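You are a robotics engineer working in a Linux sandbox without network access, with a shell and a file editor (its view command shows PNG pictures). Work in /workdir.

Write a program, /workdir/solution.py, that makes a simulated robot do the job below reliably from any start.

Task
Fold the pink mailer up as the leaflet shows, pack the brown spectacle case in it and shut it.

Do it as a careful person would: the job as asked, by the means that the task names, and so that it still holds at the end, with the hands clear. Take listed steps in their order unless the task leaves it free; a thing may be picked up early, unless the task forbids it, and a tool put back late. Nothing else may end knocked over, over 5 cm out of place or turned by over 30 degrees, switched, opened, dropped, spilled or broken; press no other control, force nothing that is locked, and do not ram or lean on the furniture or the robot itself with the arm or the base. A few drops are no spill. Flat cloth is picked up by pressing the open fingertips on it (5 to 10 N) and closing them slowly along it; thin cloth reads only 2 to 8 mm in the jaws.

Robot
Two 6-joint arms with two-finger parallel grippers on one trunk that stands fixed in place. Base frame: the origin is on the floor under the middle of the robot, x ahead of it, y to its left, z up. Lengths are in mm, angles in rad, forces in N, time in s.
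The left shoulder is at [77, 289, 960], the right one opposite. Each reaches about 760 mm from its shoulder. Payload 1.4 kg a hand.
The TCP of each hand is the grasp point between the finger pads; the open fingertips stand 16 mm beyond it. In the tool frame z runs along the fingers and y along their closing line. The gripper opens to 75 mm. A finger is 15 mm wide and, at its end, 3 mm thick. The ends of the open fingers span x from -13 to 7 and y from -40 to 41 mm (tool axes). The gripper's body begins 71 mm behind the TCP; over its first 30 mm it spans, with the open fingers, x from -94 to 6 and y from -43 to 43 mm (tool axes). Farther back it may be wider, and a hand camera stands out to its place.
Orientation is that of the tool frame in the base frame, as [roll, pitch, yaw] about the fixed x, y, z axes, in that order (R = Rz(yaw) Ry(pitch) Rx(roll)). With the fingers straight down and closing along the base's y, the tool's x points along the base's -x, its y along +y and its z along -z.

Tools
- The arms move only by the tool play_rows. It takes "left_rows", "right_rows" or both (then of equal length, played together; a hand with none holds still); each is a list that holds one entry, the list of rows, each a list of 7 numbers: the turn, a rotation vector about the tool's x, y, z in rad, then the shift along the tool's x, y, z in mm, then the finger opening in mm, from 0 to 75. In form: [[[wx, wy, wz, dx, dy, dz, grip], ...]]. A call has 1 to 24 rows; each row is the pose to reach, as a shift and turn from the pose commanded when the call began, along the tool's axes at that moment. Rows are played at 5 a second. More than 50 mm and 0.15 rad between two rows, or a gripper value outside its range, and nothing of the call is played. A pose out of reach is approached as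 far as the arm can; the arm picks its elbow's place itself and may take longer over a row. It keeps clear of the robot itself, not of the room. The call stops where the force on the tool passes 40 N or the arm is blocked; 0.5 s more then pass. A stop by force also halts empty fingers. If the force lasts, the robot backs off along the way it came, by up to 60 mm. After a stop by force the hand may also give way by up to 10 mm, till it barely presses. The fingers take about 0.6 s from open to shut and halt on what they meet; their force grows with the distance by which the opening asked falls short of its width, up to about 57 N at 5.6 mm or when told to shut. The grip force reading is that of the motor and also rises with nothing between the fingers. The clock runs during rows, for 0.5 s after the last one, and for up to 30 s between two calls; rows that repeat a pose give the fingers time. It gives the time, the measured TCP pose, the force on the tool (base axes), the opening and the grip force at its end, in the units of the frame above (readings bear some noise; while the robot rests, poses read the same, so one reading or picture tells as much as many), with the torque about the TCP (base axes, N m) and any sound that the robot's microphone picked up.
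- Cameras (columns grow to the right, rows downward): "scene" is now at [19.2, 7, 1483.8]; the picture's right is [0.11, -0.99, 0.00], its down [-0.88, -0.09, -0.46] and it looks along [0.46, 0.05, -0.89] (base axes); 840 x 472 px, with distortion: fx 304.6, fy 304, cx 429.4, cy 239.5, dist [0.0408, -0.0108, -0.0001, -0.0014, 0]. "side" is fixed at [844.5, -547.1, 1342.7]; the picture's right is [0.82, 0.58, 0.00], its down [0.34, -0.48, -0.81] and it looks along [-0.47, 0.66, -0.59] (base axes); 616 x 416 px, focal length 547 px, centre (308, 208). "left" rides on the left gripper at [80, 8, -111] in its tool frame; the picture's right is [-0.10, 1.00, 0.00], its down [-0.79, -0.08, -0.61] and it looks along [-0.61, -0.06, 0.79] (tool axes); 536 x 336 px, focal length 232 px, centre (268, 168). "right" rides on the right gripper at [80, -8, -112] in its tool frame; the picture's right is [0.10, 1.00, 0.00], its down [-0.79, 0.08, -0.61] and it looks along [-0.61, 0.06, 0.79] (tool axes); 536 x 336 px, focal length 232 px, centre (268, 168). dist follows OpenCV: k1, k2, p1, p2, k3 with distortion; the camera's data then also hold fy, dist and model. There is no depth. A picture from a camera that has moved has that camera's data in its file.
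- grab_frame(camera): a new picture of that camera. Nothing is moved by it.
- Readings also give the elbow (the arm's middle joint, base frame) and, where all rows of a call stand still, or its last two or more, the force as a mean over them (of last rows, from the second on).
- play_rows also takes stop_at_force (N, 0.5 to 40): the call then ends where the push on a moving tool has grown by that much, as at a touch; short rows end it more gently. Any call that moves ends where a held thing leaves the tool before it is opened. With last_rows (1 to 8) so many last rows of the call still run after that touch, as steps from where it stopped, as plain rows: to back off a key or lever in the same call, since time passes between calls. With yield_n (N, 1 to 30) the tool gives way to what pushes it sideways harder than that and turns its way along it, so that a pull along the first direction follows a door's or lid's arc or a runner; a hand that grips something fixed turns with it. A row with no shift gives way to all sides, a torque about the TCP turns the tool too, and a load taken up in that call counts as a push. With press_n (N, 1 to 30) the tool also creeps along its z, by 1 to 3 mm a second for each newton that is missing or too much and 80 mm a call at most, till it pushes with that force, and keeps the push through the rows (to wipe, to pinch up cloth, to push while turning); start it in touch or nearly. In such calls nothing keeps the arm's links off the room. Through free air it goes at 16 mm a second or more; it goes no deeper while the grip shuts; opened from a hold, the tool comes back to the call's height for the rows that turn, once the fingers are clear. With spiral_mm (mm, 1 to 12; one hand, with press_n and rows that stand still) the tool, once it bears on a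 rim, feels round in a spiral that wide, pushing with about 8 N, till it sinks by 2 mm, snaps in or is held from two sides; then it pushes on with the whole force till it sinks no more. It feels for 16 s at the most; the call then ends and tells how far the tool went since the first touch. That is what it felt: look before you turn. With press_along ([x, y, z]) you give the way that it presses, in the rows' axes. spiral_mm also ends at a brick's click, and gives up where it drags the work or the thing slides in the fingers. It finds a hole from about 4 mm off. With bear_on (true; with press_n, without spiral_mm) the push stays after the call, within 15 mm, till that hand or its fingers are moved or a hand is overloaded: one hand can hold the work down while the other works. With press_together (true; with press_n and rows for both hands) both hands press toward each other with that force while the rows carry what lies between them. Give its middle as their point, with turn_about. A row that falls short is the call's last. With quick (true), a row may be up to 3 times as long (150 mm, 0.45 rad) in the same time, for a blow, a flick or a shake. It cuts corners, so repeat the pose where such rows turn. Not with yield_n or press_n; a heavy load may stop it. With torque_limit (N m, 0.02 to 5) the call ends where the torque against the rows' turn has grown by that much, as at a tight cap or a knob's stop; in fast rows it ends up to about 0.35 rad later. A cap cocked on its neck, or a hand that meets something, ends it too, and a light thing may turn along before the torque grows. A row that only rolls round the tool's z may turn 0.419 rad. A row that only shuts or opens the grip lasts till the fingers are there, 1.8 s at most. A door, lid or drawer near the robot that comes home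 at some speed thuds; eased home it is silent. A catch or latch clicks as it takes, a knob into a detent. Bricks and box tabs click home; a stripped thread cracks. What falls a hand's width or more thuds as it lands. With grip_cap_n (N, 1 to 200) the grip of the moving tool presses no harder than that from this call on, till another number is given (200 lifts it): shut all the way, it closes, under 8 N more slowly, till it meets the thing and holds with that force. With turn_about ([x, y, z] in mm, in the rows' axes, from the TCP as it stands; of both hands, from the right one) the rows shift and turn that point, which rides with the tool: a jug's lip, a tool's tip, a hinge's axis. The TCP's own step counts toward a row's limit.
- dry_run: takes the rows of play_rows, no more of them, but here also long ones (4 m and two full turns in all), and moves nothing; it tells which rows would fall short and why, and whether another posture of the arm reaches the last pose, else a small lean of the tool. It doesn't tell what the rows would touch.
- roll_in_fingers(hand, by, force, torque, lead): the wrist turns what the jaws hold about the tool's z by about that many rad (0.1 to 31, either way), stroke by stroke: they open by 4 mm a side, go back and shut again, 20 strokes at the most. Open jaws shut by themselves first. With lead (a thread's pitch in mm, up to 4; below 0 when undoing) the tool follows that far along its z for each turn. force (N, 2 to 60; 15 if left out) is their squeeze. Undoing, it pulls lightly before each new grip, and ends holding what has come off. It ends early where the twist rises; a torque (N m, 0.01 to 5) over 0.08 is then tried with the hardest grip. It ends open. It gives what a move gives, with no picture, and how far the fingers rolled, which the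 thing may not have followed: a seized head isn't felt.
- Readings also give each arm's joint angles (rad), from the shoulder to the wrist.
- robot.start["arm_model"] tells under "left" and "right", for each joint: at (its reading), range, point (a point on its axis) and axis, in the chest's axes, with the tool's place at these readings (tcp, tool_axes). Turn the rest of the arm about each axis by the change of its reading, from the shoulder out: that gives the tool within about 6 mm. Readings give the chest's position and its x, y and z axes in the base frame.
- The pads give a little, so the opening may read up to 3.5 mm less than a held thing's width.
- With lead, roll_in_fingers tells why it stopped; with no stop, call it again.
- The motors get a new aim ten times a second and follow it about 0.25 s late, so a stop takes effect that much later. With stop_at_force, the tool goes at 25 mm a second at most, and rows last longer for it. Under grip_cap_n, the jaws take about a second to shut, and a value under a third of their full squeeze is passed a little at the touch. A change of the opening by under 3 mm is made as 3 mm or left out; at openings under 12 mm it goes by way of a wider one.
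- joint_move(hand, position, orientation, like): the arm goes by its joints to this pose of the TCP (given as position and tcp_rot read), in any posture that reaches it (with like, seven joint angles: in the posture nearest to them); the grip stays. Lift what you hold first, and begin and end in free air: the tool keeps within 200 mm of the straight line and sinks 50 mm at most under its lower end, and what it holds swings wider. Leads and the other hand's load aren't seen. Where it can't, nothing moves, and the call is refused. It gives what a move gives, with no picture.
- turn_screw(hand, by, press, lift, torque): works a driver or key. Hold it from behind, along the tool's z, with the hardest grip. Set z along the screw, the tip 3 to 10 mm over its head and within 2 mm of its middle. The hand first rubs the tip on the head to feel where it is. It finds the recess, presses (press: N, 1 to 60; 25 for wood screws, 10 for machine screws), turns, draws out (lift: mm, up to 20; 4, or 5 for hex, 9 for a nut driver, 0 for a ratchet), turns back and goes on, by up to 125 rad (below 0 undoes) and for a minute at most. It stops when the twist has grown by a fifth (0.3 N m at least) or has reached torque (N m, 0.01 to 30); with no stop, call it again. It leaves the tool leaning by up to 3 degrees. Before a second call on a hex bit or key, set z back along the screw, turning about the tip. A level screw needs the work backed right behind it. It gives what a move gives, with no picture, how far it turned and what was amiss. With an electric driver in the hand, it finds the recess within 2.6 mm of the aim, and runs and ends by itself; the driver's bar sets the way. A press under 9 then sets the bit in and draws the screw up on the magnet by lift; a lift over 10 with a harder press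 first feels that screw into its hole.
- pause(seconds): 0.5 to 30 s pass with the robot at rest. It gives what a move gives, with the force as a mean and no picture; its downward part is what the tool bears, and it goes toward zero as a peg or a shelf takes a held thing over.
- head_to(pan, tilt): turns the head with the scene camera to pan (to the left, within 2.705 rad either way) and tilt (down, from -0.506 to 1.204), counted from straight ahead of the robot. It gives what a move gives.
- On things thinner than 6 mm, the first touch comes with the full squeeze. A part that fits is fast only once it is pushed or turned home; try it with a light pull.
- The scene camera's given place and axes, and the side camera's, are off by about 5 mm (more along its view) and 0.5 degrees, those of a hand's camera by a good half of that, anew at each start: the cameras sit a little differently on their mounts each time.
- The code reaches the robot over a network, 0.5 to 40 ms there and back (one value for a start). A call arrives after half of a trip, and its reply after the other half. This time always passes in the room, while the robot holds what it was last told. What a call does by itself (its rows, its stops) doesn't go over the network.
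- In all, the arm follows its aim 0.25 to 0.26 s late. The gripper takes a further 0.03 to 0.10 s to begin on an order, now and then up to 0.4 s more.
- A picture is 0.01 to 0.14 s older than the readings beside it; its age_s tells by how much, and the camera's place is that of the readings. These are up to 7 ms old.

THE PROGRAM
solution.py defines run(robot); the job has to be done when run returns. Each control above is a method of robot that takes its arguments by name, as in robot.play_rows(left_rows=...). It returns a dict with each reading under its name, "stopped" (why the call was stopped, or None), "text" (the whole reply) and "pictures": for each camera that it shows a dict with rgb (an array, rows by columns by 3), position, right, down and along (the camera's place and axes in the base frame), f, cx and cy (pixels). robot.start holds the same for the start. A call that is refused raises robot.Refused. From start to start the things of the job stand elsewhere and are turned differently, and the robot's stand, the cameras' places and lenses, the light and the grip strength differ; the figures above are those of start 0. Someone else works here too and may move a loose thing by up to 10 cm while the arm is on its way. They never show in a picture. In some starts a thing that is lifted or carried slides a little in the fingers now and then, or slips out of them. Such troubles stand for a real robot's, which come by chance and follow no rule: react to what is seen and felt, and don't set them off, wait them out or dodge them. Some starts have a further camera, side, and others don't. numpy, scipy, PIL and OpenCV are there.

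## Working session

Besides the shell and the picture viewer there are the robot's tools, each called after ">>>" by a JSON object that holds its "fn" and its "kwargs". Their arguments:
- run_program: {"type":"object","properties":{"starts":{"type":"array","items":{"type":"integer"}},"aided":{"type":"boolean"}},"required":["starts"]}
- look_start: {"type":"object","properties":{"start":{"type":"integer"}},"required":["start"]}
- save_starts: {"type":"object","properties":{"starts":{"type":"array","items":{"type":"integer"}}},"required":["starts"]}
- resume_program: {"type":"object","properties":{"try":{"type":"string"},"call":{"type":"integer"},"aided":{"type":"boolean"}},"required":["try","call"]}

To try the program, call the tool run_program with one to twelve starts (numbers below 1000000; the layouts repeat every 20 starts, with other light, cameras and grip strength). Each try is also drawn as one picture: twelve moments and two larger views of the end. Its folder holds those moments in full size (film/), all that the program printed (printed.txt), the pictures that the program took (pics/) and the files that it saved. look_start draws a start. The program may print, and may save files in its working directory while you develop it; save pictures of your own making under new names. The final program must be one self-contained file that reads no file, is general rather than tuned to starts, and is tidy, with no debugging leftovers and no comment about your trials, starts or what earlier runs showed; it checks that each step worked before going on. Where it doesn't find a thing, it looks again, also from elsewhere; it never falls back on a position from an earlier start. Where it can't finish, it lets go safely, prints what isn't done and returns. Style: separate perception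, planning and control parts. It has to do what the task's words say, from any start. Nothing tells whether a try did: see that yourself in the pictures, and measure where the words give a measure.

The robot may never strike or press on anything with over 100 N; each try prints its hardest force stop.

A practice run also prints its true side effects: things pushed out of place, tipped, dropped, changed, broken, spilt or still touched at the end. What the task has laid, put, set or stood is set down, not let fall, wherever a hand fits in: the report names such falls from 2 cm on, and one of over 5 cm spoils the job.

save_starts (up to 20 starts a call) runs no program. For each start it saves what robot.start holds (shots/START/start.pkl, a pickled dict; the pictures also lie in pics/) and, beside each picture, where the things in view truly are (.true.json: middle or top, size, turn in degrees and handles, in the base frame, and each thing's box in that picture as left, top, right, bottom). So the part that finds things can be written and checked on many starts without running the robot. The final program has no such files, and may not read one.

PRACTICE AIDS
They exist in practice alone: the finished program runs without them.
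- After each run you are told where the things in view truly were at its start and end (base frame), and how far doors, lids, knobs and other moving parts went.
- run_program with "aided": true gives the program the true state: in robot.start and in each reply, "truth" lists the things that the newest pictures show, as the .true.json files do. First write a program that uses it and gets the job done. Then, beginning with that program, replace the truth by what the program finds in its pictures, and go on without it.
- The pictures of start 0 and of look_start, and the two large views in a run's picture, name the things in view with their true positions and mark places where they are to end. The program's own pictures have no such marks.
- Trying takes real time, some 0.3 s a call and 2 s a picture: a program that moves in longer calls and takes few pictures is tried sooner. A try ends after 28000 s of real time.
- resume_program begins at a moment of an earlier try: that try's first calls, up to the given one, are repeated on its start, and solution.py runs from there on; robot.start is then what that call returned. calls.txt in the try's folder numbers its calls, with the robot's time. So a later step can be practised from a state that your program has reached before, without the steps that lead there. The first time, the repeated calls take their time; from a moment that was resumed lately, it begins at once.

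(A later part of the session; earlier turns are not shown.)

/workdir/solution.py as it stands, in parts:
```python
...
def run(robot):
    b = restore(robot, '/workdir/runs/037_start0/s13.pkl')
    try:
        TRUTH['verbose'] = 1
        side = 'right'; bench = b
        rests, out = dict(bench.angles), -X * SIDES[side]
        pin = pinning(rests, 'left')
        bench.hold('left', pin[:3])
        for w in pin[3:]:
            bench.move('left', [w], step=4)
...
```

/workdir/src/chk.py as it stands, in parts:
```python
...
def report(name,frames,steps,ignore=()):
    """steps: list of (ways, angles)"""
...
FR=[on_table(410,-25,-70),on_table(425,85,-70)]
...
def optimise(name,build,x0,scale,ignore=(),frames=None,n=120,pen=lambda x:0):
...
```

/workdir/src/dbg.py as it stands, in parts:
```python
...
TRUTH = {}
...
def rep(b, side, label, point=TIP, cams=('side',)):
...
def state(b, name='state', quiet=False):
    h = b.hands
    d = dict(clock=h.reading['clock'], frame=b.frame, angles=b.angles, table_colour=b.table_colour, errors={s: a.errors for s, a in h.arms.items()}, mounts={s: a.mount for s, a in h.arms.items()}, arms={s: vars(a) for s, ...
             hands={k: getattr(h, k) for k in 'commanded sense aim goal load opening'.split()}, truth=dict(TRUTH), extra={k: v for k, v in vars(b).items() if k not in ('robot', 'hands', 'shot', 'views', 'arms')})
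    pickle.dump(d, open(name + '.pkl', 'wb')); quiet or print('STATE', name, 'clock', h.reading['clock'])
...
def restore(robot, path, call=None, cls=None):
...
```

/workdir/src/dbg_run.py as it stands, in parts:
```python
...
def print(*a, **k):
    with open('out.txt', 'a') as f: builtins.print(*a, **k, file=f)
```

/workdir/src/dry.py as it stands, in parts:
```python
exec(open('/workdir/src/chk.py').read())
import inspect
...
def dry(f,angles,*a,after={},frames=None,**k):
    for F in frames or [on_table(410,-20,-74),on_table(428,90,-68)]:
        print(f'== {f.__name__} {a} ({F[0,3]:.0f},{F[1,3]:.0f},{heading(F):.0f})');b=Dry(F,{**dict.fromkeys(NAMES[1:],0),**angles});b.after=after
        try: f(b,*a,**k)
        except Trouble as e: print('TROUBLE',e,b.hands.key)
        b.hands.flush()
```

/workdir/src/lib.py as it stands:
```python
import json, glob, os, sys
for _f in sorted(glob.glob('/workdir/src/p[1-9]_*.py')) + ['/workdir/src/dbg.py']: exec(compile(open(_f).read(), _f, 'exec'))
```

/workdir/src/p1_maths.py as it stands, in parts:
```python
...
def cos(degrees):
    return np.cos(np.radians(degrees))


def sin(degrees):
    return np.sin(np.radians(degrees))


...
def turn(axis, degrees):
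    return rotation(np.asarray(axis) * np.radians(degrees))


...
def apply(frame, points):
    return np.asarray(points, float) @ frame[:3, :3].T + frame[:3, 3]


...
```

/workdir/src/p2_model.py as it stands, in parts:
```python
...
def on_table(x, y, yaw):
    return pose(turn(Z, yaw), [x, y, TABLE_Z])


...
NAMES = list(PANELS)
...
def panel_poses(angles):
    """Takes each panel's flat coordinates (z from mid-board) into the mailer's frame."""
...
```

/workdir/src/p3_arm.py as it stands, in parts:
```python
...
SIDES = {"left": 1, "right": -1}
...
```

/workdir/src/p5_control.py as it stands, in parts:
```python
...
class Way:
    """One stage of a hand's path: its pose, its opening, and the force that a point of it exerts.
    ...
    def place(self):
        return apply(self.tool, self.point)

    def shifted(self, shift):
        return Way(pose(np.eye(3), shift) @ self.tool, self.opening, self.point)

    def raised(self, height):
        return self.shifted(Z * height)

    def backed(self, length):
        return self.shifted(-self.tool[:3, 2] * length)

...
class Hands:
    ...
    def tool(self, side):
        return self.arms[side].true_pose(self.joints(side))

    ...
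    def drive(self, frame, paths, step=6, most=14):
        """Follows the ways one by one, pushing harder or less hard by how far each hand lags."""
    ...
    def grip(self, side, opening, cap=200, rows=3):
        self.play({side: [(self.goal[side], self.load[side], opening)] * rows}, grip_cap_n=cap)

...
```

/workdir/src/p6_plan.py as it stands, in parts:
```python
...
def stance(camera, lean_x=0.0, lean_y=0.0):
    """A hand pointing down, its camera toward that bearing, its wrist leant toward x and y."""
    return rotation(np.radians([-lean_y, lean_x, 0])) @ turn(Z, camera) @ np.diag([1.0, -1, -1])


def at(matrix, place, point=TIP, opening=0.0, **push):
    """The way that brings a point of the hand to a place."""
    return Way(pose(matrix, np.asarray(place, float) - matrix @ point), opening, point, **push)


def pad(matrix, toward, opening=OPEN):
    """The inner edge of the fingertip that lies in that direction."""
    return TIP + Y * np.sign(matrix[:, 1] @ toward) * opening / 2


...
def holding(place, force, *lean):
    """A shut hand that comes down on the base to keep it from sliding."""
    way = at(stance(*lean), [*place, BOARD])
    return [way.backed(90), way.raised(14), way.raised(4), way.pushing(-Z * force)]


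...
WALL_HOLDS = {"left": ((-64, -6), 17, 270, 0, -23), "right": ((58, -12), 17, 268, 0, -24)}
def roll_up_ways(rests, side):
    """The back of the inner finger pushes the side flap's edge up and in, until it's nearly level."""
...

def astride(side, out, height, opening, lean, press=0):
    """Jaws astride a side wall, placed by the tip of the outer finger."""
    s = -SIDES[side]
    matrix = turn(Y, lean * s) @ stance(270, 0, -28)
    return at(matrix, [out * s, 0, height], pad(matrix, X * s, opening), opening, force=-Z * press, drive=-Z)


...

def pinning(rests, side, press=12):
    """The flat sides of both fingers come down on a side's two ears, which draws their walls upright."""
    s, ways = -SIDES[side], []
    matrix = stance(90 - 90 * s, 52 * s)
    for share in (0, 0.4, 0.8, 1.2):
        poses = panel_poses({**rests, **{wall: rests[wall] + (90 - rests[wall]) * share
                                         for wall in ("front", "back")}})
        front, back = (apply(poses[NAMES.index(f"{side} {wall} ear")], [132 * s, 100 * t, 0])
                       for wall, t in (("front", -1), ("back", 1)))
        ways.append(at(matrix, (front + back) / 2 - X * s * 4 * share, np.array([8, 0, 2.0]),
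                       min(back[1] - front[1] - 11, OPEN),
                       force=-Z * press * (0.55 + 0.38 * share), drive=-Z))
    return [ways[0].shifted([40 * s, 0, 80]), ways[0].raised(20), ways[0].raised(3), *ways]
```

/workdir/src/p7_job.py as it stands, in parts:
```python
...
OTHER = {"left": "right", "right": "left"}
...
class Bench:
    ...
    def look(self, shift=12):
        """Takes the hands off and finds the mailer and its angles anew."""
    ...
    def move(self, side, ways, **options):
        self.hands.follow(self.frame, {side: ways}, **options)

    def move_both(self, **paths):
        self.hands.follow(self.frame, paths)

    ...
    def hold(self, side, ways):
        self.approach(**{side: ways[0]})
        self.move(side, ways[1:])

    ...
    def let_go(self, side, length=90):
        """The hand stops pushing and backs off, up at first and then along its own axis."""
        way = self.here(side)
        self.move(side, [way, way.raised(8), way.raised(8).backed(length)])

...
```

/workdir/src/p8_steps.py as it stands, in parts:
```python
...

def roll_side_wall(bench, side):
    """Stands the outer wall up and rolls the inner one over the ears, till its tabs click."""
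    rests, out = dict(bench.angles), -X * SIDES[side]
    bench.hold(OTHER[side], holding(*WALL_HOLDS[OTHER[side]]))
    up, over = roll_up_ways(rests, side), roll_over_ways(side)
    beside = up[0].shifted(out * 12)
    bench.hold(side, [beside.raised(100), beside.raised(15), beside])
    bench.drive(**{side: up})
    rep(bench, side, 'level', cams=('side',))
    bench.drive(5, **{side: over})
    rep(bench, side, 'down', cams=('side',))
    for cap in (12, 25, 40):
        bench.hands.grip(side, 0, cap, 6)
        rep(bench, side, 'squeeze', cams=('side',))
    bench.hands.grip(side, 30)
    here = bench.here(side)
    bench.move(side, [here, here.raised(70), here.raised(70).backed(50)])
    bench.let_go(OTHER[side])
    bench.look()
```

```bash
cd /workdir; ./last
```

```text
/workdir/runs/041_start0
pin     l t674 tip [-100.   -4.   39.] err [-4. -4. -3.] rot 2 f [-3. -1. 13.] w22/0N box [ 0. -1.  0.] LI=17 LFE=84 RI=60 RFE=83 LBE=83 RO=57 front=83 RBE=81 back=81
  r [112.  -1.  71.] err [ 2. -1. -4.] F1-0 box [ 0. -1.  0.] RI=63 RFE=84 RO=62 RBE=82 back=80 lid=0
  r [112.  -1.  72.] err [ 2. -1. -2.] F1-0 box [ 0. -1.  0.] 
  r [108.  -1.  71.] err [ 2. -1. -3.] F1-0 box [ 0. -1.  0.] RI=66 RO=63
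  r [93. -0. 71.] err [-0. -0. -2.] F1-1 box [ 0. -1.  0.] RI=69 RFE=86 RO=73 RBE=86
  r [78.  0. 71.] err [-2.  0.  0.] F1-1 box [ 0. -1.  0.] RFE=88 RO=83 RBE=88
level   r t683 tip [108.   4.  57.] err [-2.  0.  0.] rot 0 f [0. 0. 1.] w60/0N box [ 0. -1.  0.] LI=17 LFE=85 RI=69 RFE=88 LBE=84 RT=2 RO=83 front=83 RBE=88 back=80
  r [121.  -0.  42.] err [ 1. -0. -2.] F1-0 box [ 0. -1.  0.] RI=76 RFE=89 RT=4 RO=87 RBE=89
  r [110.  -1.  43.] err [ 1. -1. -2.] F1-1 box [ 0. -1.  0.] RI=77 RO=86
  r [102.   1.  43.] err [ 2.  1. -1.] F1-1 box [ 0. -1.  0.] RI=74 RT=3 RO=86
  r [100.   1.  38.] err [ 0.  1. -0.] F2-1 box [ 0. -1.  0.] RO=89
over    r t687 tip [89.  1. 50.] err [ 0.  1. -0.] rot 0 f [0. 0. 4.] w33/0N box [ 0. -1.  0.] LI=17 LFE=85 RI=73 RFE=89 LBE=84 RT=3 RO=89 front=83 RBE=89 back=80
crimp   r t688 tip [104.  -0.  30.] err [ 4. -0. -3.] rot 1 f [ 1. -1.  2.] w26/2N box [ 0. -1.  0.] LI=17 LFE=85 RI=98 RFE=89 LBE=84 RT=6 RO=85 front=83 RBE=88 back=80
crimp   r t689 tip [104.  -1.  22.] err [ 4. -1. -8.] rot 2 f [ 0. -1. 10.] w30/4N box [ 0. -1.  0.] LI=17 LFE=85 RI=116 RFE=89 LBE=84 RT=10 RO=86 front=83 RBE=89 back=80
crimp   r t690 tip [104.  -2.  20.] err [ 4. -2. -9.] rot 2 f [ 0. -1. 16.] w30/6N box [ 0. -1.  0.] LI=17 LFE=85 RI=116 RFE=89 LBE=84 RT=11 RO=87 front=83 RBE=89 back=80
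crimp   r t691 tip [102.  -3.  18.] err [ 2. -3. -9.] rot 2 f [ 1. -3. 23.] w31/9N box [ 0. -1.  0.] LI=17 LFE=85 RI=116 RFE=89 LBE=84 RT=12 RO=85 front=83 RBE=88 back=80
crimp   r t692 tip [102.  -3.  18.] err [ 2. -3. -9.] rot 2 f [ 0. -2. 22.] w31/9N box [ 0. -1.  0.] LI=17 LFE=85 RI=117 RFE=89 LBE=84 RT=12 RO=85 front=83 RBE=88 back=80
crimp   r t694 tip [103.  -0.  24.] err [ 3. -0. -5.] rot 1 f [ 1.  1. -0.] w28/1N box [ 0. -1.  0.] LI=17 LFE=85 RI=112 RFE=88 LBE=84 RT=7 RO=83 front=83 RBE=88 back=80
  r [102.   0.  30.] err [ 2.  0. -3.] F3-1 box [ 0. -1.  0.] RI=104 RFE=90 RO=90 RBE=90
  r [100.   1.  33.] err [-0.  1. -0.] F3-1 box [ 0. -1.  0.] RI=112 RT=8
  r [100.   2.  30.] err [-1.  2.  2.] F3-0 box [ 0. -1.  0.] RI=131 RT=9
  r [99.  1. 30.] err [-1.  1.  6.] F3+1 box [ 0. -1.  0.] RI=132 RT=13
down    r t699 tip [87.  2. 30.] err [-1.  2.  6.] rot 1 f [ 1. -3.  6.] w23/3N box [ 0. -1.  0.] LI=17 LFE=85 RI=132 RFE=90 LBE=84 RT=13 RO=90 front=84 RBE=90 back=80
squeeze r t701 tip [88.  1. 29.] err [-1.  1.  5.] rot 0 f [ 2. -2.  6.] w21/9N box [ 0. -1.  0.] LI=17 LFE=85 RI=132 RFE=90 LBE=84 RT=16 RO=90 front=84 RBE=90 back=80
squeeze r t703 tip [91.  2. 29.] err [2. 2. 5.] rot 1 f [ 2. -2.  8.] w14/20N box [ 0. -1.  0.] LI=17 LFE=85 RI=127 RFE=90 LBE=82 RT=37 RO=90 front=84 RBE=90 back=80 lid=2
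squeeze r t705 tip [93.  1. 29.] err [5. 1. 5.] rot 1 f [ 2. -1.  5.] w9/31N box [ 0. -1.  0.] LI=17 LFE=84 RI=124 RFE=90 LBE=82 RT=52 RO=91 front=85 RBE=90 back=81
ease    r t706 tip [92.  1. 24.] err [3. 1. 0.] rot 1 f [ 2. -2.  3.] w13/8N box [ 0. -1.  0.] LI=17 LFE=84 RI=124 RFE=90 LBE=81 RT=45 RO=90 front=85 RBE=90 back=81
open    r t708 tip [88. -2. 21.] err [-0. -2. -3.] rot 1 f [ 0. -1.  2.] w45/0N box [ 0. -1.  0.] LI=17 LFE=84 RI=110 RFE=89 LBE=81 RT=34 RO=87 front=85 RBE=89 back=81
LOOK14 call 472 t719 at 413,-16,-76 moved [-0. -0. -1.] vs [-0.  1. -1.] 0.87 LI=17 LFE=80 RI=77 RFE=83 LBE=81 RT=23 RO=58 front=79 RBE=80 back=77
```

```bash
cd /workdir/src; python3 - <<'E'
s=open('p6_plan.py').read()
a=s.index('def astride'); b=s.index('def pinning')
s=s[:a]+'''def astride(side, out, height, opening, lean, press=0, along=0):
    """Jaws astride a side wall, placed by the tip of the outer finger."""
    s = -SIDES[side]
    matrix = turn(Y, lean * s) @ stance(270, 0, -30)
    return at(matrix, [out * s, along, height], pad(matrix, X * s, opening), opening,
              force=-Z * press, drive=-Z)


def roll_over_ways(side):
    """The outer finger backs the outer wall while the inner one takes the inner wall down."""
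    return [astride(side, *row) for row in (
        (120, 44, 52, 26, 1), (109, 45, 44, 26, 1), (100.5, 46, 38, 26, 1), (100.5, 42, 37, 17, 3),
        (100.5, 36, 33, 10, 4), (100.5, 29, 27, 4, 4), (100.5, 24, 23, 0, 3))]


def crimp_way(side, press, brace):
    """The inner finger's pad lies on the wall's top strip, the outer fingertip backs the wall."""
    way = astride(side, 99.5, 26, 31, 55, press, 10)
    return Way(way.tool, way.opening, way.point, way.force + X * SIDES[side] * brace, X * SIDES[side])


def latch_ways(rests, side):
    """Shut fingers from across the base push the inner wall's foot to its slots."""
    s, ways = -SIDES[side], []
    matrix = turn(Y, -42 * s) @ stance(270, 0, -25)
    for total, top, force in ((212, 35, 0), (226, 45, 2), (240, 58, 3), (253, 70, 4), (264, 80, 6),
                              (271, 88, 9), (271, 88, 12)):
        folds = {f"{side} outer": 90, f"{side} top": top, f"{side} inner": total - 90 - top}
        frame = panel_poses({**rests, **folds})[NAMES.index(f"{side} inner")]
        ways.append(at(matrix, apply(frame, [192 * s, -20, -4]), force=frame[:3, 2] * force, drive=frame[:3, 2]))
    return ways


'''+s[b:]
open('p6_plan.py','w').write(s)
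E
cat > /tmp/e8.py <<'E'
exec(open('/workdir/src/chk.py').read())
FR[:]=[on_table(412,-20,-74),on_table(428,90,-68)]
R={**dict.fromkeys(NAMES[1:],0),'front':86,'back':86,'lid':0,**{f'{s} {p} ear':88 for s in SIDES for p in ('front','back')}}
for side in SIDES:
    A={**R,side+' outer':90,side+' top':30,side+' inner':90}
    if side=='left': A.update({'right outer':90,'right top':90,'right inner':90})
    L=latch_ways(R,side);L=[L[0].backed(70),*L]
    report(side,FR,[({side:crimp_way(side,0,0),OTHER[side]:w},A) for w in L],[side+' '+k for k in ('outer','top','inner')]+[f'{side} {p} ear' for p in ('front','back')])
print([w.place().round(0) for w in L])
E
python3 /tmp/e8.py
cat > x_b.py <<'E'
def run(robot):
    b = restore(robot, '/workdir/runs/037_start0/s13.pkl')
    try:
        side = 'right'; bench = b; other = OTHER[side]
        rests, out = dict(bench.angles), -X * SIDES[side]
        pin = pinning(rests, 'left')
        bench.hold('left', pin[:3])
        bench.move('left', pin[3:], step=4)
        rep(b, 'left', 'pin', pin[0].point)
        up, over = roll_up_ways(rests, side), roll_over_ways(side)
        up = up[-3:]
        beside = up[0].shifted(out * 14)
        bench.hold(side, [beside.raised(60), beside.raised(15), beside])
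        bench.drive(**{side: up})
        bench.drive(5, **{side: over})
        rep(bench, side, 'down', cams=('side',))
        bench.hands.grip(side, 0, 45, 6)
        rep(bench, side, 'squeeze', cams=('side',))
        bench.hands.grip(side, 30)
        bench.move(side, [astride(side, 100.5, 30, 32, 12), astride(side, 100, 33, 32, 35), crimp_way(side, 0, 0).raised(3), crimp_way(side, 6, 1)])
        rep(bench, side, 'crimp', crimp_way(side, 0, 0).point)
        bench.let_go(other)
        state(b, 'mid'); print('calls', TRUTH['calls'])
        TRUTH['verbose'] = 1
        latch = latch_ways(rests, side)
        bench.hold(other, [latch[0].backed(70), latch[0].backed(8)])
        rep(bench, side, 'ready', crimp_way(side, 0, 0).point)
        bench.drive(6, **{other: latch, side: [crimp_way(side, p, 2 + 0.6 * w.force @ out) for p, w in zip((10, 14, 18, 21, 22, 22, 22), latch)]})
        rep(bench, side, 'latched', crimp_way(side, 0, 0).point)
        bench.move_both(**{other: [latch[-1].backed(0), latch[-1].backed(60)], side: [crimp_way(side, 15, 0)]})
        rep(bench, side, 'alone', crimp_way(side, 0, 0).point)
        here = bench.here(side); here.opening = 45
        bench.move(side, [here, here.raised(12), here.raised(50).backed(50)])
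        bench.let_go(other, 30)
        bench.look()
    except Trouble as e: print('TROUBLE', e)
E
./mk x_b.py
```

```text
== left
  (412,-20,-74) llim=18@0 lbeam=11@0 arms=6@6 r:front=-6@6
  (428,90,-68) llim=12@0 lbeam=15@0 arms=6@6 r:front=-6@6
== right
  (412,-20,-74) arms=6@6 l:front=-6@6
  (428,90,-68) arms=6@6 l:front=-6@6
[array([ 19., -50.,  90.]), array([ 62., -20.,  43.]), array([ 66., -20.,  35.]), array([ 71., -20.,  28.]), array([ 77., -20.,  23.]), array([ 83., -20.,  19.]), array([ 88., -20.,  18.]), array([ 88., -20.,  18.])]
```

```bash
cd /workdir/src; cat > /tmp/e9.py <<'E'
exec(open('/workdir/src/chk.py').read())
FR[:]=[on_table(415,-20,-73),on_table(428,90,-68)]
R={**dict.fromkeys(NAMES[1:],0),'front':86,'back':86,'lid':0,**{f'{s} {p} ear':88 for s in SIDES for p in ('front','back')}}
import sys
side=sys.argv[1];s=-SIDES[side]
A={**R,side+' outer':90,side+' top':30,side+' inner':90}
if side=='left': A.update({'right outer':90,'right top':90,'right inner':90})
def build(x):
    M=stance(x[0],x[1],x[2]);c=astride(side,99.5,26,31,55,0,x[4])
    return [({side:c,OTHER[side]:at(M,[p[0]*s,x[3],p[1]])},A) for p in ((60,43),(90,15))]
ig=[side+' '+k for k in ('outer','top','inner')]+[f'{side} {p} ear' for p in ('front','back')]
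for x0 in ([270,-52*s,-12,-10,15],[270,-50*s,-25,15,-22]):
    optimise(side,build,x0,[12,5,6,6,6],ig,n=110,pen=lambda x:max(abs(x[3])-25,0)+max(abs(x[4])-25,0))
E
python3 /tmp/e9.py right & python3 /tmp/e9.py left; wait
```

```text
== left [274, 29, -24, -23, 23] -4
  (415,-20,-73) llim=20@0 lbeam=16@0 l:left wing=6@0 arms=5@1 r:front=5@1
  (428,90,-68) llim=15@0 lbeam=16@0 l:left wing=6@0 arms=5@1 r:front=5@1
== left [279, 31, -26, -22, -6] -9
  (415,-20,-73) llim=15@0 lbeam=7@0 arms=-2@1 r:front=7@1
  (428,90,-68) llim=9@0 lbeam=14@0 arms=-2@1 r:front=7@1
== right [276, -49, -19, -22, 20] -10
  (415,-20,-73) ltab=22@1 l:front=-1@1 l:lid=2@1 arms=10@1 l:back=2@1
  (428,90,-68) ltab=22@1 l:front=-1@1 l:lid=2@1 arms=10@1 l:back=2@1
== right [265, -50, -26, -16, -9] -7
  (415,-20,-73) ltab=5@1 l:lid=3@1 arms=4@1 l:front=3@1
  (428,90,-68) ltab=5@1 l:lid=3@1 arms=4@1 l:front=3@1
```

```bash
cd /workdir/src; cat > /tmp/e9.py <<'E'
exec(open('/workdir/src/chk.py').read())
FR[:]=[on_table(415,-20,-73),on_table(428,90,-68)]
R={**dict.fromkeys(NAMES[1:],0),'front':86,'back':84,'lid':0,**{f'{s} {p} ear':88 for s in SIDES for p in ('front','back')}}
import sys
side=sys.argv[1];s=-SIDES[side]
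A={**R,side+' outer':90,side+' top':30,side+' inner':90}
if side=='left': A.update({'right outer':90,'right top':90,'right inner':90})
def build(x):
    M=stance(x[0],x[1],x[2]);Mc=turn(Y,55*s)@stance(270,0,x[5]);c=at(Mc,[99.5*s,x[4],26],pad(Mc,X*s,31),31)
    return [({side:c,OTHER[side]:at(M,[p[0]*s,x[3],p[1]])},A) for p in ((62,43),(89,19))]
ig=[side+' '+k for k in ('outer','top','inner')]+[f'{side} {p} ear' for p in ('front','back')]
G={'right':([172,-42,0,-30,28,-10],[180,-42,-8,25,-28,-20],[215,-40,-20,-20,28,-10],[320,-35,-5,-30,28,-10],[270,-35,-28,-20,32,-5]),
   'left':([0,42,0,-30,28,-10],[180,28,0,-30,28,-10],[200,28,-10,-25,28,-10],[325,40,-20,-20,28,-10],[270,35,-28,-20,32,-5])}
for x0 in G[side]:
    optimise(side,build,x0,[12,5,6,6,6,8],ig,n=90,pen=lambda x:max(abs(x[3])-35,0)+max(abs(x[4])-35,0))
E
python3 /tmp/e9.py right > /tmp/o1 & python3 /tmp/e9.py left > /tmp/o2; wait; cat /tmp/o1 /tmp/o2
```

```text
== right [157, -40, 9, -30, 3, -19] -0
  (415,-20,-73) arms=6@1 l:front=6@1
  (428,90,-68) arms=6@1 l:front=6@1
== right [191, -44, -13, 17, -35, -30] 7
  (415,-20,-73) ltab=18@1 arms=13@1
  (428,90,-68) ltab=18@1 arms=13@1
== right [250, -34, -34, -9, 33, -3] -36
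  (415,-20,-73) rlim=20@0 r:back=8@0 r:lid=5@0 r:right wing=-11@0 ltab=12@1 arms=18@1
  (428,90,-68) rlim=-18@0 r:back=8@0 r:lid=5@0 r:right wing=-11@0 ltab=12@1 arms=18@1
== right [282, -23, -14, -33, 11, -27] -3
  (415,-20,-73) arms=5@1 l:front=3@1
  (428,90,-68) arms=5@1 l:front=3@1
== right [272, -31, -18, -22, 29, -2] -36
  (415,-20,-73) rlim=20@0 r:lid=6@0 r:right wing=-11@0 arms=13@1 l:lid=7@1
  (428,90,-68) rlim=-16@0 r:lid=6@0 r:right wing=-11@0 arms=13@1 l:lid=7@1
== left [15, 36, -16, -15, 12, -23] -4
  (415,-20,-73) llim=22@0 arms=7@1 r:front=2@1
  (428,90,-68) llim=17@0 arms=7@1 r:front=2@1
== left [196, 25, -1, -25, 6, -21] -0
  (415,-20,-73) llim=22@0 rlim=21@1 arms=8@1 r:front=6@1
  (428,90,-68) llim=18@0 rlim=16@1 arms=8@1 r:front=6@1
== left [204, 24, -3, -34, -2, -17] 0
  (415,-20,-73) llim=23@0 arms=10@1 r:front=4@1
  (428,90,-68) llim=20@0 rlim=23@1 arms=10@1 r:front=4@1
== left [258, 39, -34, 3, -6, -17] -6
  (415,-20,-73) llim=22@0 rtab=23@1 arms=1@1 r:front=3@1 r:lid=7@1
  (428,90,-68) llim=19@0 rtab=23@1 arms=1@1 r:front=3@1 r:lid=7@1
== left [270, 17, -39, -5, 25, 1] -34
  (415,-20,-73) l:lid=6@0 l:left wing=-10@0 rtab=23@1 arms=11@1 r:front=6@1
  (428,90,-68) l:lid=6@0 l:left wing=-10@0 rtab=23@1 arms=11@1 r:front=6@1
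```

```bash
cd /workdir/src; python3 - <<'E'
s=open('p6_plan.py').read()
s=s.replace("way = astride(side, 99.5, 26, 31, 55, press, 10)","way = astride(side, 99.5, 27, 30, 55, press, -30)")
s=s.replace("matrix = turn(Y, -42 * s) @ stance(270, 0, -25)","matrix = stance(270 - 79 * s, -44 * s, -13)").replace("[192 * s, -20, -4]","[192 * s, 18, -4]")
open('p6_plan.py','w').write(s)
s=open('x_b.py').read()
s=s.replace("astride(side, 100.5, 30, 32, 12), astride(side, 100, 33, 32, 35),","astride(side, 100.5, 33, 32, 12), astride(side, 101, 38, 34, 35, 0, -10), astride(side, 101, 34, 33, 48, 0, -28),")
open('x_b.py','w').write(s)
E
python3 /tmp/e8.py; ./mk x_b.py
```

```text
== left
  (412,-20,-74) llim=11@0 lbeam=-4@0 rtab=16@6 arms=11@6 r:lid=6@3 r:tuck=7@2 r:right outer=0@3 r:right top=-4@3 r:right inner=-4@3 r:right back ear=5@3 r:right front ear=5@3 r:left wing=5@6
  (428,90,-68) llim=4@0 lbeam=1@0 rtab=16@6 arms=11@6 r:lid=6@3 r:tuck=7@2 r:right outer=0@3 r:right top=-4@3 r:right inner=-4@3 r:right back ear=5@3 r:right front ear=5@3 r:left wing=5@6
== right
  (412,-20,-74) ltab=16@6 arms=11@6 l:lid=6@3 l:tuck=7@2 l:left back ear=5@3 l:left front ear=5@3 l:right wing=5@6
  (428,90,-68) ltab=16@6 arms=11@6 l:lid=6@3 l:tuck=7@2 l:left back ear=5@3 l:left front ear=5@3 l:right wing=5@6
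[array([14.,  4., 92.]), array([62., 18., 43.]), array([66., 18., 35.]), array([71., 18., 28.]), array([77., 18., 23.]), array([83., 18., 19.]), array([88., 18., 18.]), array([88., 18., 18.])]
```

>>> {"fn": "resume_program", "kwargs": {"try": "037_start0", "call": 417, "aided": true}}

```text
start 0: the program ran to its end; ended at 723 s after 47 calls; force stops 0; side effects: none; picture: runs/042_start0/film.png
truly, at the start (base frame, mm): pink mailer middle [401.0, 27.0, 741.0], turned -80.0 degrees; brown spectacle case middle [606.0, -123.0, 756.0], turned -175.0 degrees; pink mailer inside top [405.0, 28.0, 743.0], turned -80.0 degrees; pink mailer left front ear middle [301.0, 131.0, 741.0], turned to -0.0 degrees (shut 90.0, open 0.0); pink mailer left outer wall middle [380.0, 149.0, 741.0], turned to -0.0 degrees (shut 90.0, open 0.0); pink mailer front wall middle [321.0, 13.0, 741.0], turned to 0.0 degrees (shut 90.0, open 0.0); pink mailer left wall top middle [375.0, 178.0, 741.0], turned to 0.0 degrees (shut 90.0, open 0.0); pink mailer left inner wall middle [370.0, 206.0, 741.0], turned to 0.0 degrees (shut 90.0, open 0.0); pink mailer right front ear middle [342.0, -105.0, 741.0], turned to -0.0 degrees (shut 90.0, open 0.0); pink mailer left back ear middle [460.0, 159.0, 741.0], turned to 0.0 degrees (shut 90.0, open 0.0); pink mailer right wall top middle [428.0, -123.0, 741.0], turned to 0.0 degrees (shut 90.0, open 0.0); pink mailer right outer wall middle [423.0, -95.0, 741.0], turned to -0.0 degrees (shut 90.0, open 0.0); pink mailer back wall middle [482.0, 41.0, 741.0], turned to -0.0 degrees (shut 90.0, open 0.0); pink mailer right inner wall middle [433.0, -151.0, 741.0], turned to 0.0 degrees (shut 90.0, open 0.0);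 pink mailer left lid wing middle [544.0, 159.0, 741.0], turned to 0.0 degrees (shut 90.0, open 0.0); pink mailer right back ear middle [501.0, -77.0, 741.0], turned to 0.0 degrees (shut 90.0, open 0.0)
truly, at the end (base frame, mm): pink mailer middle [387.0, -32.0, 741.0], turned -84.0 degrees; brown spectacle case middle [620.0, -301.0, 756.0], turned 173.0 degrees; pink mailer inside top [391.0, -32.0, 743.0], turned -84.0 degrees; pink mailer left lid wing middle [459.0, 81.0, 846.0], turned to -0.4 degrees (shut 90.0, open 0.0); pink mailer right lid wing middle [479.0, -129.0, 846.0], turned to 0.0 degrees (shut 90.0, open 0.0); pink mailer right inner wall middle [398.0, -135.0, 802.0], turned to 72.7 degrees (shut 90.0, open 0.0); pink mailer right wall top middle [400.0, -157.0, 788.0], turned to 25.0 degrees (shut 90.0, open 0.0); pink mailer tuck flap middle [487.0, -23.0, 919.0], turned to -0.0 degrees (shut 90.0, open 0.0); pink mailer right front ear middle [360.0, -133.0, 770.0], turned to 82.8 degrees (shut 90.0, open 0.0); pink mailer right outer wall middle [398.0, -144.0, 763.0], turned to 58.0 degrees (shut 90.0, open 0.0); pink mailer right back ear middle [435.0, -127.0, 771.0], turned to 80.5 degrees (shut 90.0, open 0.0); pink mailer left back ear middle [416.0, 72.0, 771.0], turned to 76.2 degrees (shut 90.0, open 0.0); pink mailer lid middle [469.0, -24.0, 844.0], turned to -0.5 degrees (shut 90.0, open 0.0); pink mailer left inner wall middle [370.0, 147.0, 749.0], turned to 17.5 degrees (shut 90.0, open 0.0); pink mailer left front ear middle [327.0, 79.0, 768.0], turned to 29.3 degrees (shut 90.0, open 0.0); pink mailer left wall top middle [372.0, 120.0, 742.0], turned to -0.1 degrees (shut 90.0, open 0.0)
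truly, parts that move: pink mailer left front ear turns from 90 (shut) to 0 (open) degrees: -0 at the start, -0 to 84.4 on the way, 29.3 at the end; pink mailer left outer wall turns from 90 (shut) to 0 (open) degrees: -0 at the start, -4 to 1 on the way, -4 at the end; pink mailer front wall turns from 90 (shut) to 0 (open) degrees: 0 at the start, 0 to 86.7 on the way, 78.4 at the end; pink mailer left wall top turns from 90 (shut) to 0 (open) degrees: 0 at the start, -0.5 to 0 on the way, -0.1 at the end; pink mailer left inner wall turns from 90 (shut) to 0 (open) degrees: 0 at the start, 0 to 17.5 on the way, 17.5 at the end; pink mailer right front ear turns from 90 (shut) to 0 (open) degrees: -0 at the start, -0 to 90 on the way, 82.8 at the end; pink mailer left back ear turns from 90 (shut) to 0 (open) degrees: 0 at the start, 0 to 82.7 on the way, 76.2 at the end; pink mailer right wall top turns from 90 (shut) to 0 (open) degrees: 0 at the start, 0 to 55.3 on the way, 25 at the end
```

```bash
cd /workdir; ./last
```

```text
/workdir/runs/042_start0
pin     l t672 tip [-101.   -4.   39.] err [-5. -4. -3.] rot 3 f [-3. -1. 17.] w22/0N box [ 0. -1.  0.] LI=17 LFE=82 RI=60 RFE=83 LBE=81 RO=57 front=83 RBE=81 back=80
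  r [107.  -0.  71.] err [ 1. -0. -3.] F1-0 box [ 0. -1.  0.] LFE=83 RI=68 RFE=84 LBE=82 RO=62 RBE=82 back=79 lid=1
  r [93. -0. 72.] err [-0. -0. -2.] F1-1 box [ 0. -1.  0.] RFE=86 RO=73 RBE=85
  r [78.  0. 70.] err [-1.  0. -0.] F1-1 box [ 0. -1.  0.] RI=70 RFE=88 RO=83 RBE=88
  r [121.  -0.  42.] err [ 1. -0. -2.] F1-0 box [ 0. -1.  0.] RI=74 RFE=89 RT=4 RO=87 RBE=89
  r [111.  -1.  42.] err [ 2. -1. -3.] F1-1 box [ 0. -1.  0.] RI=79 RT=5 RO=89
  r [102.  -1.  44.] err [ 1. -1. -2.] F1-1 box [ 0. -1.  0.] RI=81
  r [102.  -1.  40.] err [ 1. -1. -2.] F3-1 box [ 0. -1.  0.] RI=95 RT=7 RO=90 RBE=90
  r [100.  -1.  34.] err [-0. -1. -2.] F4-2 box [ 0. -1.  0.] RI=114 RT=9 RO=90
  r [99. -1. 30.] err [-2. -1.  1.] F4-2 box [ 0. -1.  0.] RI=129
  r [100.  -1.  29.] err [-1. -1.  5.] F3-1 box [ 0. -1.  0.] RI=130 RT=18 RO=90 back=80 lid=-0
down    r t687 tip [88. -1. 29.] err [-1. -1.  5.] rot 1 f [ 1. -4.  7.] w22/4N box [ 0. -1.  0.] LI=17 LFE=84 RI=130 RFE=90 LBE=83 RT=18 RO=90 front=83 RBE=90 back=80
squeeze r t690 tip [94. -0. 28.] err [ 5. -0.  4.] rot 1 f [ 3. -5.  6.] w8/43N box [ 0. -1.  0.] LI=17 LFE=84 RI=123 RFE=90 LBE=82 RT=55 RO=91 front=84 RBE=90 back=80
crimp   r t694 tip [103. -29.  22.] err [ 4.  1. -5.] rot 1 f [1. 2. 4.] w30/2N box [-2.  0. -3.] LI=17 LFE=81 RI=93 RFE=88 LBE=77 RT=32 RO=80 front=87 RBE=88 back=84
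STATE mid clock 697.7
calls 441
ready   r t702 tip [103. -30.  22.] err [ 3.  0. -5.] rot 1 f [1. 1. 3.] w30/1N box [-2. -0. -4.] LI=17 LFE=80 RI=94 RFE=88 LBE=76 RT=32 RO=80 front=83 RBE=88 back=83
  l [61. 17. 43.] err [-1. -1. -1.] F0+0 box [-2. -0. -4.] RI=98 RO=82
  r [102. -31.  19.] err [ 3. -1. -8.] F10+1 box [-2. -0. -4.] 
  l [65. 14. 33.] err [-0. -4. -2.] F2-0 box [-2.  1. -5.] RI=101 RO=83
  r [101. -33.  17.] err [  1.  -3. -10.] F14+1 box [-2.  1. -5.] 
  !! t707 ['stopped in row 2 (right hand): the held thing left the tool; the commanded pose is now the measured one']
  l [75. 17. 29.] err [ 4. -1.  1.] F3-1 box [-6. -1.  1.] RI=107 RFE=89 RT=42 RO=87 RBE=89
  r [ 97. -43.   8.] err [ -2. -13. -19.] F18+0 box [-6. -1.  1.] 
  l [77. 17. 27.] err [-1. -1.  5.] F4-0 box [-6. -1.  1.] RI=111 RT=41
  r [ 96. -43.   8.] err [ -4. -13. -19.] F21-0 box [-6. -1.  1.] 
  l [83. 18. 28.] err [-0. -0.  8.] F6-0 box [-6.  0.  2.] RI=120 RT=38 RO=89
  r [ 95. -44.   8.] err [ -4. -14. -19.] F23-1 box [-6.  0.  2.] 
  l [98. 20. 36.] err [10.  2. 18.] F9-3 box [-9.  4.  5.] RI=123 RT=40 RO=90
  r [ 96. -45.   7.] err [ -4. -15. -20.] F23-2 box [-9.  4.  5.] 
  l [112.  24.  48.] err [25.  6. 31.] F12-8 box [-12.   9.  10.] RI=113 RT=43 RO=88
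  r [ 97. -47.   6.] err [ -2. -17. -21.] F24-3 box [-12.   9.  10.] 
latched r t711 tip [ 97. -47.   6.] err [ -2. -17. -21.] rot 6 f [ 5.  2. 17.] w29/11N box [-13.   9.  11.] LI=17 LFE=80 RI=112 RFE=89 LBE=76 RT=44 RO=88 front=84 RBE=89 back=84
alone   r t714 tip [ 98. -53.  -2.] err [ -2. -23. -29.] rot 7 f [-6.  3.  7.] w30/6N box [-10.  10.   1.] LI=17 LFE=80 LO=-4 RI=111 RFE=89 LBE=76 RT=44 RO=88 front=84 RBE=89 back=84
LOOK14 call 464 t723 at 400,-22,-83 moved [ -7.   3. -15.] vs [-0.  2.  0.] 0.89 LI=18 LFE=29 RI=73 RFE=83 LBE=76 RT=25 RO=58 front=79 RBE=80 back=76
```

```bash
cd /workdir/src; cat > /tmp/e9.py <<'E'
exec(open('/workdir/src/chk.py').read())
FR[:]=[on_table(415,-20,-73),on_table(428,90,-68)]
R={**dict.fromkeys(NAMES[1:],0),'front':86,'back':84,'lid':0,**{f'{s} {p} ear':88 for s in SIDES for p in ('front','back')}}
import sys
side=sys.argv[1];s=-SIDES[side]
A={**R,side+' outer':90,side+' top':70,side+' inner':110}
if side=='left': A.update({'right outer':90,'right top':90,'right inner':90})
def build(x):
    M=stance(x[0],x[1],x[2]);Mc=stance(270,0,x[5]);c=at(Mc,[99.5*s,x[4],26],pad(Mc,X*s,9),9)
    return [({side:c,OTHER[side]:at(M,[92*s,x[3],z])},A) for z in (72,52)]
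ig=[side+' '+k for k in ('outer','top','inner')]+[f'{side} {p} ear' for p in ('front','back')]
G={'right':([180,-38,0,25,-20,-38],[160,-30,8,25,-20,-38],[200,-30,0,25,-20,-40],[270,-35,-20,28,-20,-40]),
   'left':([0,38,0,25,-20,-38],[180,35,0,25,-20,-38],[20,30,8,25,-20,-38])}
for x0 in G[side]:
    optimise(side,build,x0,[12,5,6,6,6,4],ig,n=90,pen=lambda x:max(abs(x[3])-35,0)+max(abs(x[4])-25,0)+.25*abs(x[1]))
E
python3 /tmp/e9.py right > /tmp/o1 & python3 /tmp/e9.py left > /tmp/o2; wait; cat /tmp/o1 /tmp/o2
```

```text
== right [180, -38, -7, 25, -18, -37] -34
  (415,-20,-73) l:lid=4@1 arms=-17@1
  (428,90,-68) l:lid=4@1 arms=-17@1
== right [131, -33, 3, 25, -24, -43] -44
  (415,-20,-73) r:front=1@0 l:lid=-9@1 l:tuck=-9@0 l:right wing=7@1 arms=-23@0
  (428,90,-68) r:front=1@0 l:lid=-9@1 l:tuck=-9@0 l:right wing=7@1 arms=-23@0
== right [191, -17, -5, 19, -23, -40] -29
  (415,-20,-73) r:front=4@0 llim=-5@0 l:right wing=2@1 arms=-16@1 l:lid=7@1
  (428,90,-68) r:front=4@0 l:right wing=2@1 arms=-16@1 l:lid=7@1
== right [241, -35, -30, 12, -20, -45] -34
  (415,-20,-73) r:front=2@0 l:tuck=-0@1 arms=-16@1 l:lid=1@1
  (428,90,-68) r:front=2@0 l:tuck=-0@1 arms=-16@1 l:lid=1@1
== left [0, 20, -11, 19, -20, -48] -31
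  (415,-20,-73) lbeam=4@0 ltab=19@0 l:front=-1@0 arms=-17@0
  (428,90,-68) lbeam=13@0 ltab=19@0 l:front=-1@0 rlim=-6@0 arms=-17@0
== left [181, 35, -7, 17, -22, -40] -27
  (415,-20,-73) lbeam=8@0 l:front=5@0 rlim=5@1 r:lid=3@1 arms=-9@0 r:back=4@1 r:tuck=7@1
  (428,90,-68) lbeam=16@0 l:front=5@0 rlim=0@1 r:lid=3@1 arms=-9@0 r:back=4@1
== left [3, 37, -5, 25, -24, -39] -33
  (415,-20,-73) lbeam=6@0 l:front=3@0 r:lid=1@1 arms=-16@1 r:left wing=8@1
  (428,90,-68) lbeam=15@0 l:front=3@0 rlim=12@0 r:lid=1@1 arms=-16@1 r:left wing=8@1
```

```bash
cd /workdir/src; python3 - <<'E'
s=open('p6_plan.py').read()
a=s.index('def astride'); b=s.index('def pinning')
s=s[:a]+'''def astride(side, out, height, opening, lean, press=0, tilt=30):
    """Jaws astride a side wall, placed by the tip of the outer finger."""
    s = -SIDES[side]
    matrix = turn(Y, lean * s) @ stance(270, 0, -tilt)
    return at(matrix, [out * s, 0, height], pad(matrix, X * s, opening), opening,
              force=-Z * press, drive=-Z)


def sheathe_ways(side):
    """Open jaws slide over the lifted side flap as far as its top crease, raising it a little."""
    rows = ((220, 6, 36, 42), (196, 5, 36, 42), (172, 5, 34, 42), (163, 10, 30, 40), (156, 19, 27, 35),
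            (147, 26, 24, 29), (140, 29, 21, 25), (140, 29, 13, 25), (140, 29, 5, 25))
    ways = [astride(side, *row, tilt=16) for row in rows]
    return [Way(w.tool, w.opening, w.point, w.tool[:3, 1] * -np.sign(w.point[1]) * 2 * (2 < k < 8))
            for k, w in enumerate(ways)]


def crease_ways(side):
    """The shut jaws keep the flap straight and lay the outer wall down, so that the top crease bends."""
    return [astride(side, 99.5 + 50 * cos(angle), 1 + 50 * sin(angle), 3, lean, press, 16)
            for angle, lean, press in ((34, 25, 0), (26, 14, 2), (17, 2, 3), (8, -10, 4), (3, -21, 5))]


def roll_over_ways(side):
    """The outer finger backs the outer wall while the inner one takes the inner wall down."""
    return [astride(side, *row) for row in (
        (120, 44, 52, 26, 1), (109, 45, 44, 26, 1), (100.5, 46, 38, 26, 1), (100.5, 42, 37, 17, 3),
        (100.5, 36, 33, 10, 4), (100.5, 29, 27, 4, 4), (100.5, 24, 23, 0, 3))]


'''+s[b:]
open('p6_plan.py','w').write(s)
s=open('p8_steps.py').read()
a=s.index('def roll_side_wall')
s=s[:a]+'''def crease_side_wall(bench, side):
    """Breaks in the crease at the outer wall's top, which the softer one beside it would spare."""
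    bench.hold(OTHER[side], holding(*WALL_HOLDS[OTHER[side]]))
    sheathe, crease = sheathe_ways(side), crease_ways(side)
    bench.hold(side, [sheathe[0].raised(90), sheathe[0].raised(12), sheathe[0]])
    for w in sheathe[1:]:
        bench.move(side, [w], step=6)
        rep(bench, side, 'sheathe', w.point, cams=())
    bench.hands.grip(side, 0, 45, 5)
    rep(bench, side, 'clamp', w.point)
    for w in crease:
        bench.move(side, [w], step=4, grip=0)
        rep(bench, side, 'crease', w.point, cams=())
    rep(bench, side, 'end', w.point)
    loose = astride(side, 163, 10, 26, 0, tilt=16)
    bench.move(side, [loose, loose.raised(90)])
    bench.let_go(OTHER[side])
    bench.look()


'''+s[a:]
open('p8_steps.py','w').write(s)
E
cat > /tmp/e2.py <<'E'
exec(open('/workdir/src/dry.py').read())
R={'front':70,'back':78,'lid':0,'left inner':17,'right inner':19,**{f'{s} {p} ear':82 for s in SIDES for p in ('front','back')}}
L={f'right {p}':90 for p in ('outer','top','inner')}
dry(crease_side_wall,R,'right')
dry(crease_side_wall,{**R,**L,'back':86,'front':86},'left')
E
python3 /tmp/e2.py
cat > x_b.py <<'E'
def run(robot):
    b = restore(robot, '/workdir/runs/035_start0/s12.pkl')
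    try:
        crease_side_wall(b, 'right')
    except Trouble as e: print('TROUBLE', e)
E
./mk x_b.py
```

```text
== crease_side_wall ('right',) (410,-20,-74)
  crease_side_wall:148 n41 rlim=3@1 llim=4@13 l:LFE=7@41
  crease_side_wall:150 n23 rlim=11@1
  crease_side_wall:152 n19 r:RI=-5@8 r:RW=5@17
  crease_side_wall:154 n5 r:RW=5@1
  crease_side_wall:157 n10 r:lid=-5@10 r:RI=4@10 r:RFE=-2@10 r:RBE=4@10 r:RW=-4@10 arms=13@10
  crease_side_wall:161 n11 r:lid=-3@1 r:RI=2@1 r:RFE=3@1 r:RW=-3@1
  crease_side_wall:162 n14 l:LFE=7@1
  crease_side_wall:163 n16 llim=1@16 rlim=2@16
== crease_side_wall ('right',) (428,90,-68)
  crease_side_wall:148 n43 rlim=10@13 llim=6@14 l:LFE=7@43
  crease_side_wall:150 n26 rlim=11@1
  crease_side_wall:152 n19 r:RI=-5@8 r:RW=5@17
  crease_side_wall:154 n5 r:RW=5@1
  crease_side_wall:157 n10 r:lid=-5@10 r:RI=4@10 r:RFE=-2@10 r:RBE=4@10 r:RW=-4@10
  crease_side_wall:161 n11 r:lid=-3@1 r:RI=2@1 r:RFE=3@1 r:RW=-3@1
  crease_side_wall:162 n14 l:LFE=7@1
  crease_side_wall:163 n17 llim=4@17
== crease_side_wall ('left',) (410,-20,-74)
  crease_side_wall:148 n40 llim=2@1 rlim=7@14 r:lid=7@40 r:RO=8@40 r:RT=8@40 r:RI=8@40
  crease_side_wall:150 n20 lbeam=10@18
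  crease_side_wall:152 n19 lbeam=11@1 l:LI=-4@6 l:LW=-2@17
  crease_side_wall:154 n5 l:LW=4@1
  crease_side_wall:157 n10 l:lid=-13@10 l:LI=4@10 l:LFE=2@10 l:LBE=6@10 l:LW=-14@10 arms=11@10
  crease_side_wall:161 n11 l:lid=-11@1 l:LI=2@1 l:LFE=7@1 l:LW=-13@1
  crease_side_wall:162 n14 r:lid=7@1 r:RO=8@1 r:RT=8@1 r:RI=8@1
  crease_side_wall:163 n14 llim=1@14 l:tuck=0@1 rlim=2@14
== crease_side_wall ('left',) (428,90,-68)
  crease_side_wall:148 n33 llim=4@1 r:lid=7@33 r:RO=8@33 r:RT=8@33 r:RI=8@33
  crease_side_wall:150 n19 lbeam=2@17
  crease_side_wall:152 n19 lbeam=3@1 l:LI=-4@6 l:LW=-2@17
  crease_side_wall:154 n5 l:LW=4@1
  crease_side_wall:157 n10 l:lid=-13@10 l:LI=4@10 l:LFE=2@10 l:LBE=6@10 l:LW=-14@10 arms=16@10
  crease_side_wall:161 n11 l:lid=-11@1 l:LI=2@1 l:LFE=7@1 l:LW=-13@1
  crease_side_wall:162 n14 r:lid=7@1 r:RO=8@1 r:RT=8@1 r:RI=8@1
  crease_side_wall:163 n14 llim=4@14 l:tuck=-0@1
```

```bash
cd /workdir/src; python3 - <<'E'
s=open('p6_plan.py').read()
s=s.replace("""    rows = ((220, 6, 36, 42), (196, 5, 36, 42), (172, 5, 34, 42), (163, 10, 30, 40), (156, 19, 27, 35),
            (147, 26, 24, 29), (140, 29, 21, 25), (140, 29, 13, 25), (140, 29, 5, 25))
    ways = [astride(side, *row, tilt=16) for row in rows]""","""    rows = ((220, 6, 36, 42, 5), (196, 5, 36, 42, 5), (172, 5, 34, 42, 8), (163, 10, 30, 40, 14),
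            (156, 19, 27, 35, 21), (147, 26, 24, 29, 27), (140, 29, 21, 25, 30), (140, 29, 13, 25, 30),
            (140, 29, 5, 25, 30))
    ways = [astride(side, *row, tilt=tilt) for *row, tilt in rows]""")
s=s.replace("3, lean, press, 16)","3, lean, press)").replace("(8, -10, 4), (3, -21, 5))","(8, -9, 4), (3, -18, 5))")
open('p6_plan.py','w').write(s)
s=open('p8_steps.py').read()
s=s.replace("astride(side, 163, 10, 26, 0, tilt=16)","astride(side, 163, 10, 26, 0)")
open('p8_steps.py','w').write(s)
E
python3 /tmp/e2.py | grep -v "148\|162\|163"; ./mk x_b.py
```

```text
== crease_side_wall ('right',) (410,-20,-74)
  crease_side_wall:150 n26 rlim=10@1
  crease_side_wall:152 n19 r:RI=-5@8
  crease_side_wall:157 n10 r:RI=3@10 r:RFE=-5@10
  crease_side_wall:161 n11 r:RI=1@3 r:RFE=-2@1
== crease_side_wall ('right',) (428,90,-68)
== crease_side_wall ('left',) (410,-20,-74)
  crease_side_wall:152 n19 lbeam=16@19 l:LI=-4@6
  crease_side_wall:154 n5 lbeam=16@1
  crease_side_wall:157 n10 lbeam=15@1 l:lid=7@10 l:LI=3@10 l:LFE=-3@10 l:LW=7@10 arms=20@10
  crease_side_wall:161 n11 l:LI=1@1 l:LFE=2@1 l:LW=7@1
== crease_side_wall ('left',) (428,90,-68)
  crease_side_wall:150 n15 lbeam=19@15
  crease_side_wall:152 n19 lbeam=20@19 l:LI=-4@6
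  crease_side_wall:154 n5 lbeam=20@1
  crease_side_wall:157 n10 lbeam=19@1 l:lid=7@10 l:LI=3@10 l:LFE=-3@10 l:LW=7@10 arms=15@10
  crease_side_wall:161 n11 l:LI=1@1 l:LFE=2@1 l:LW=7@1
```

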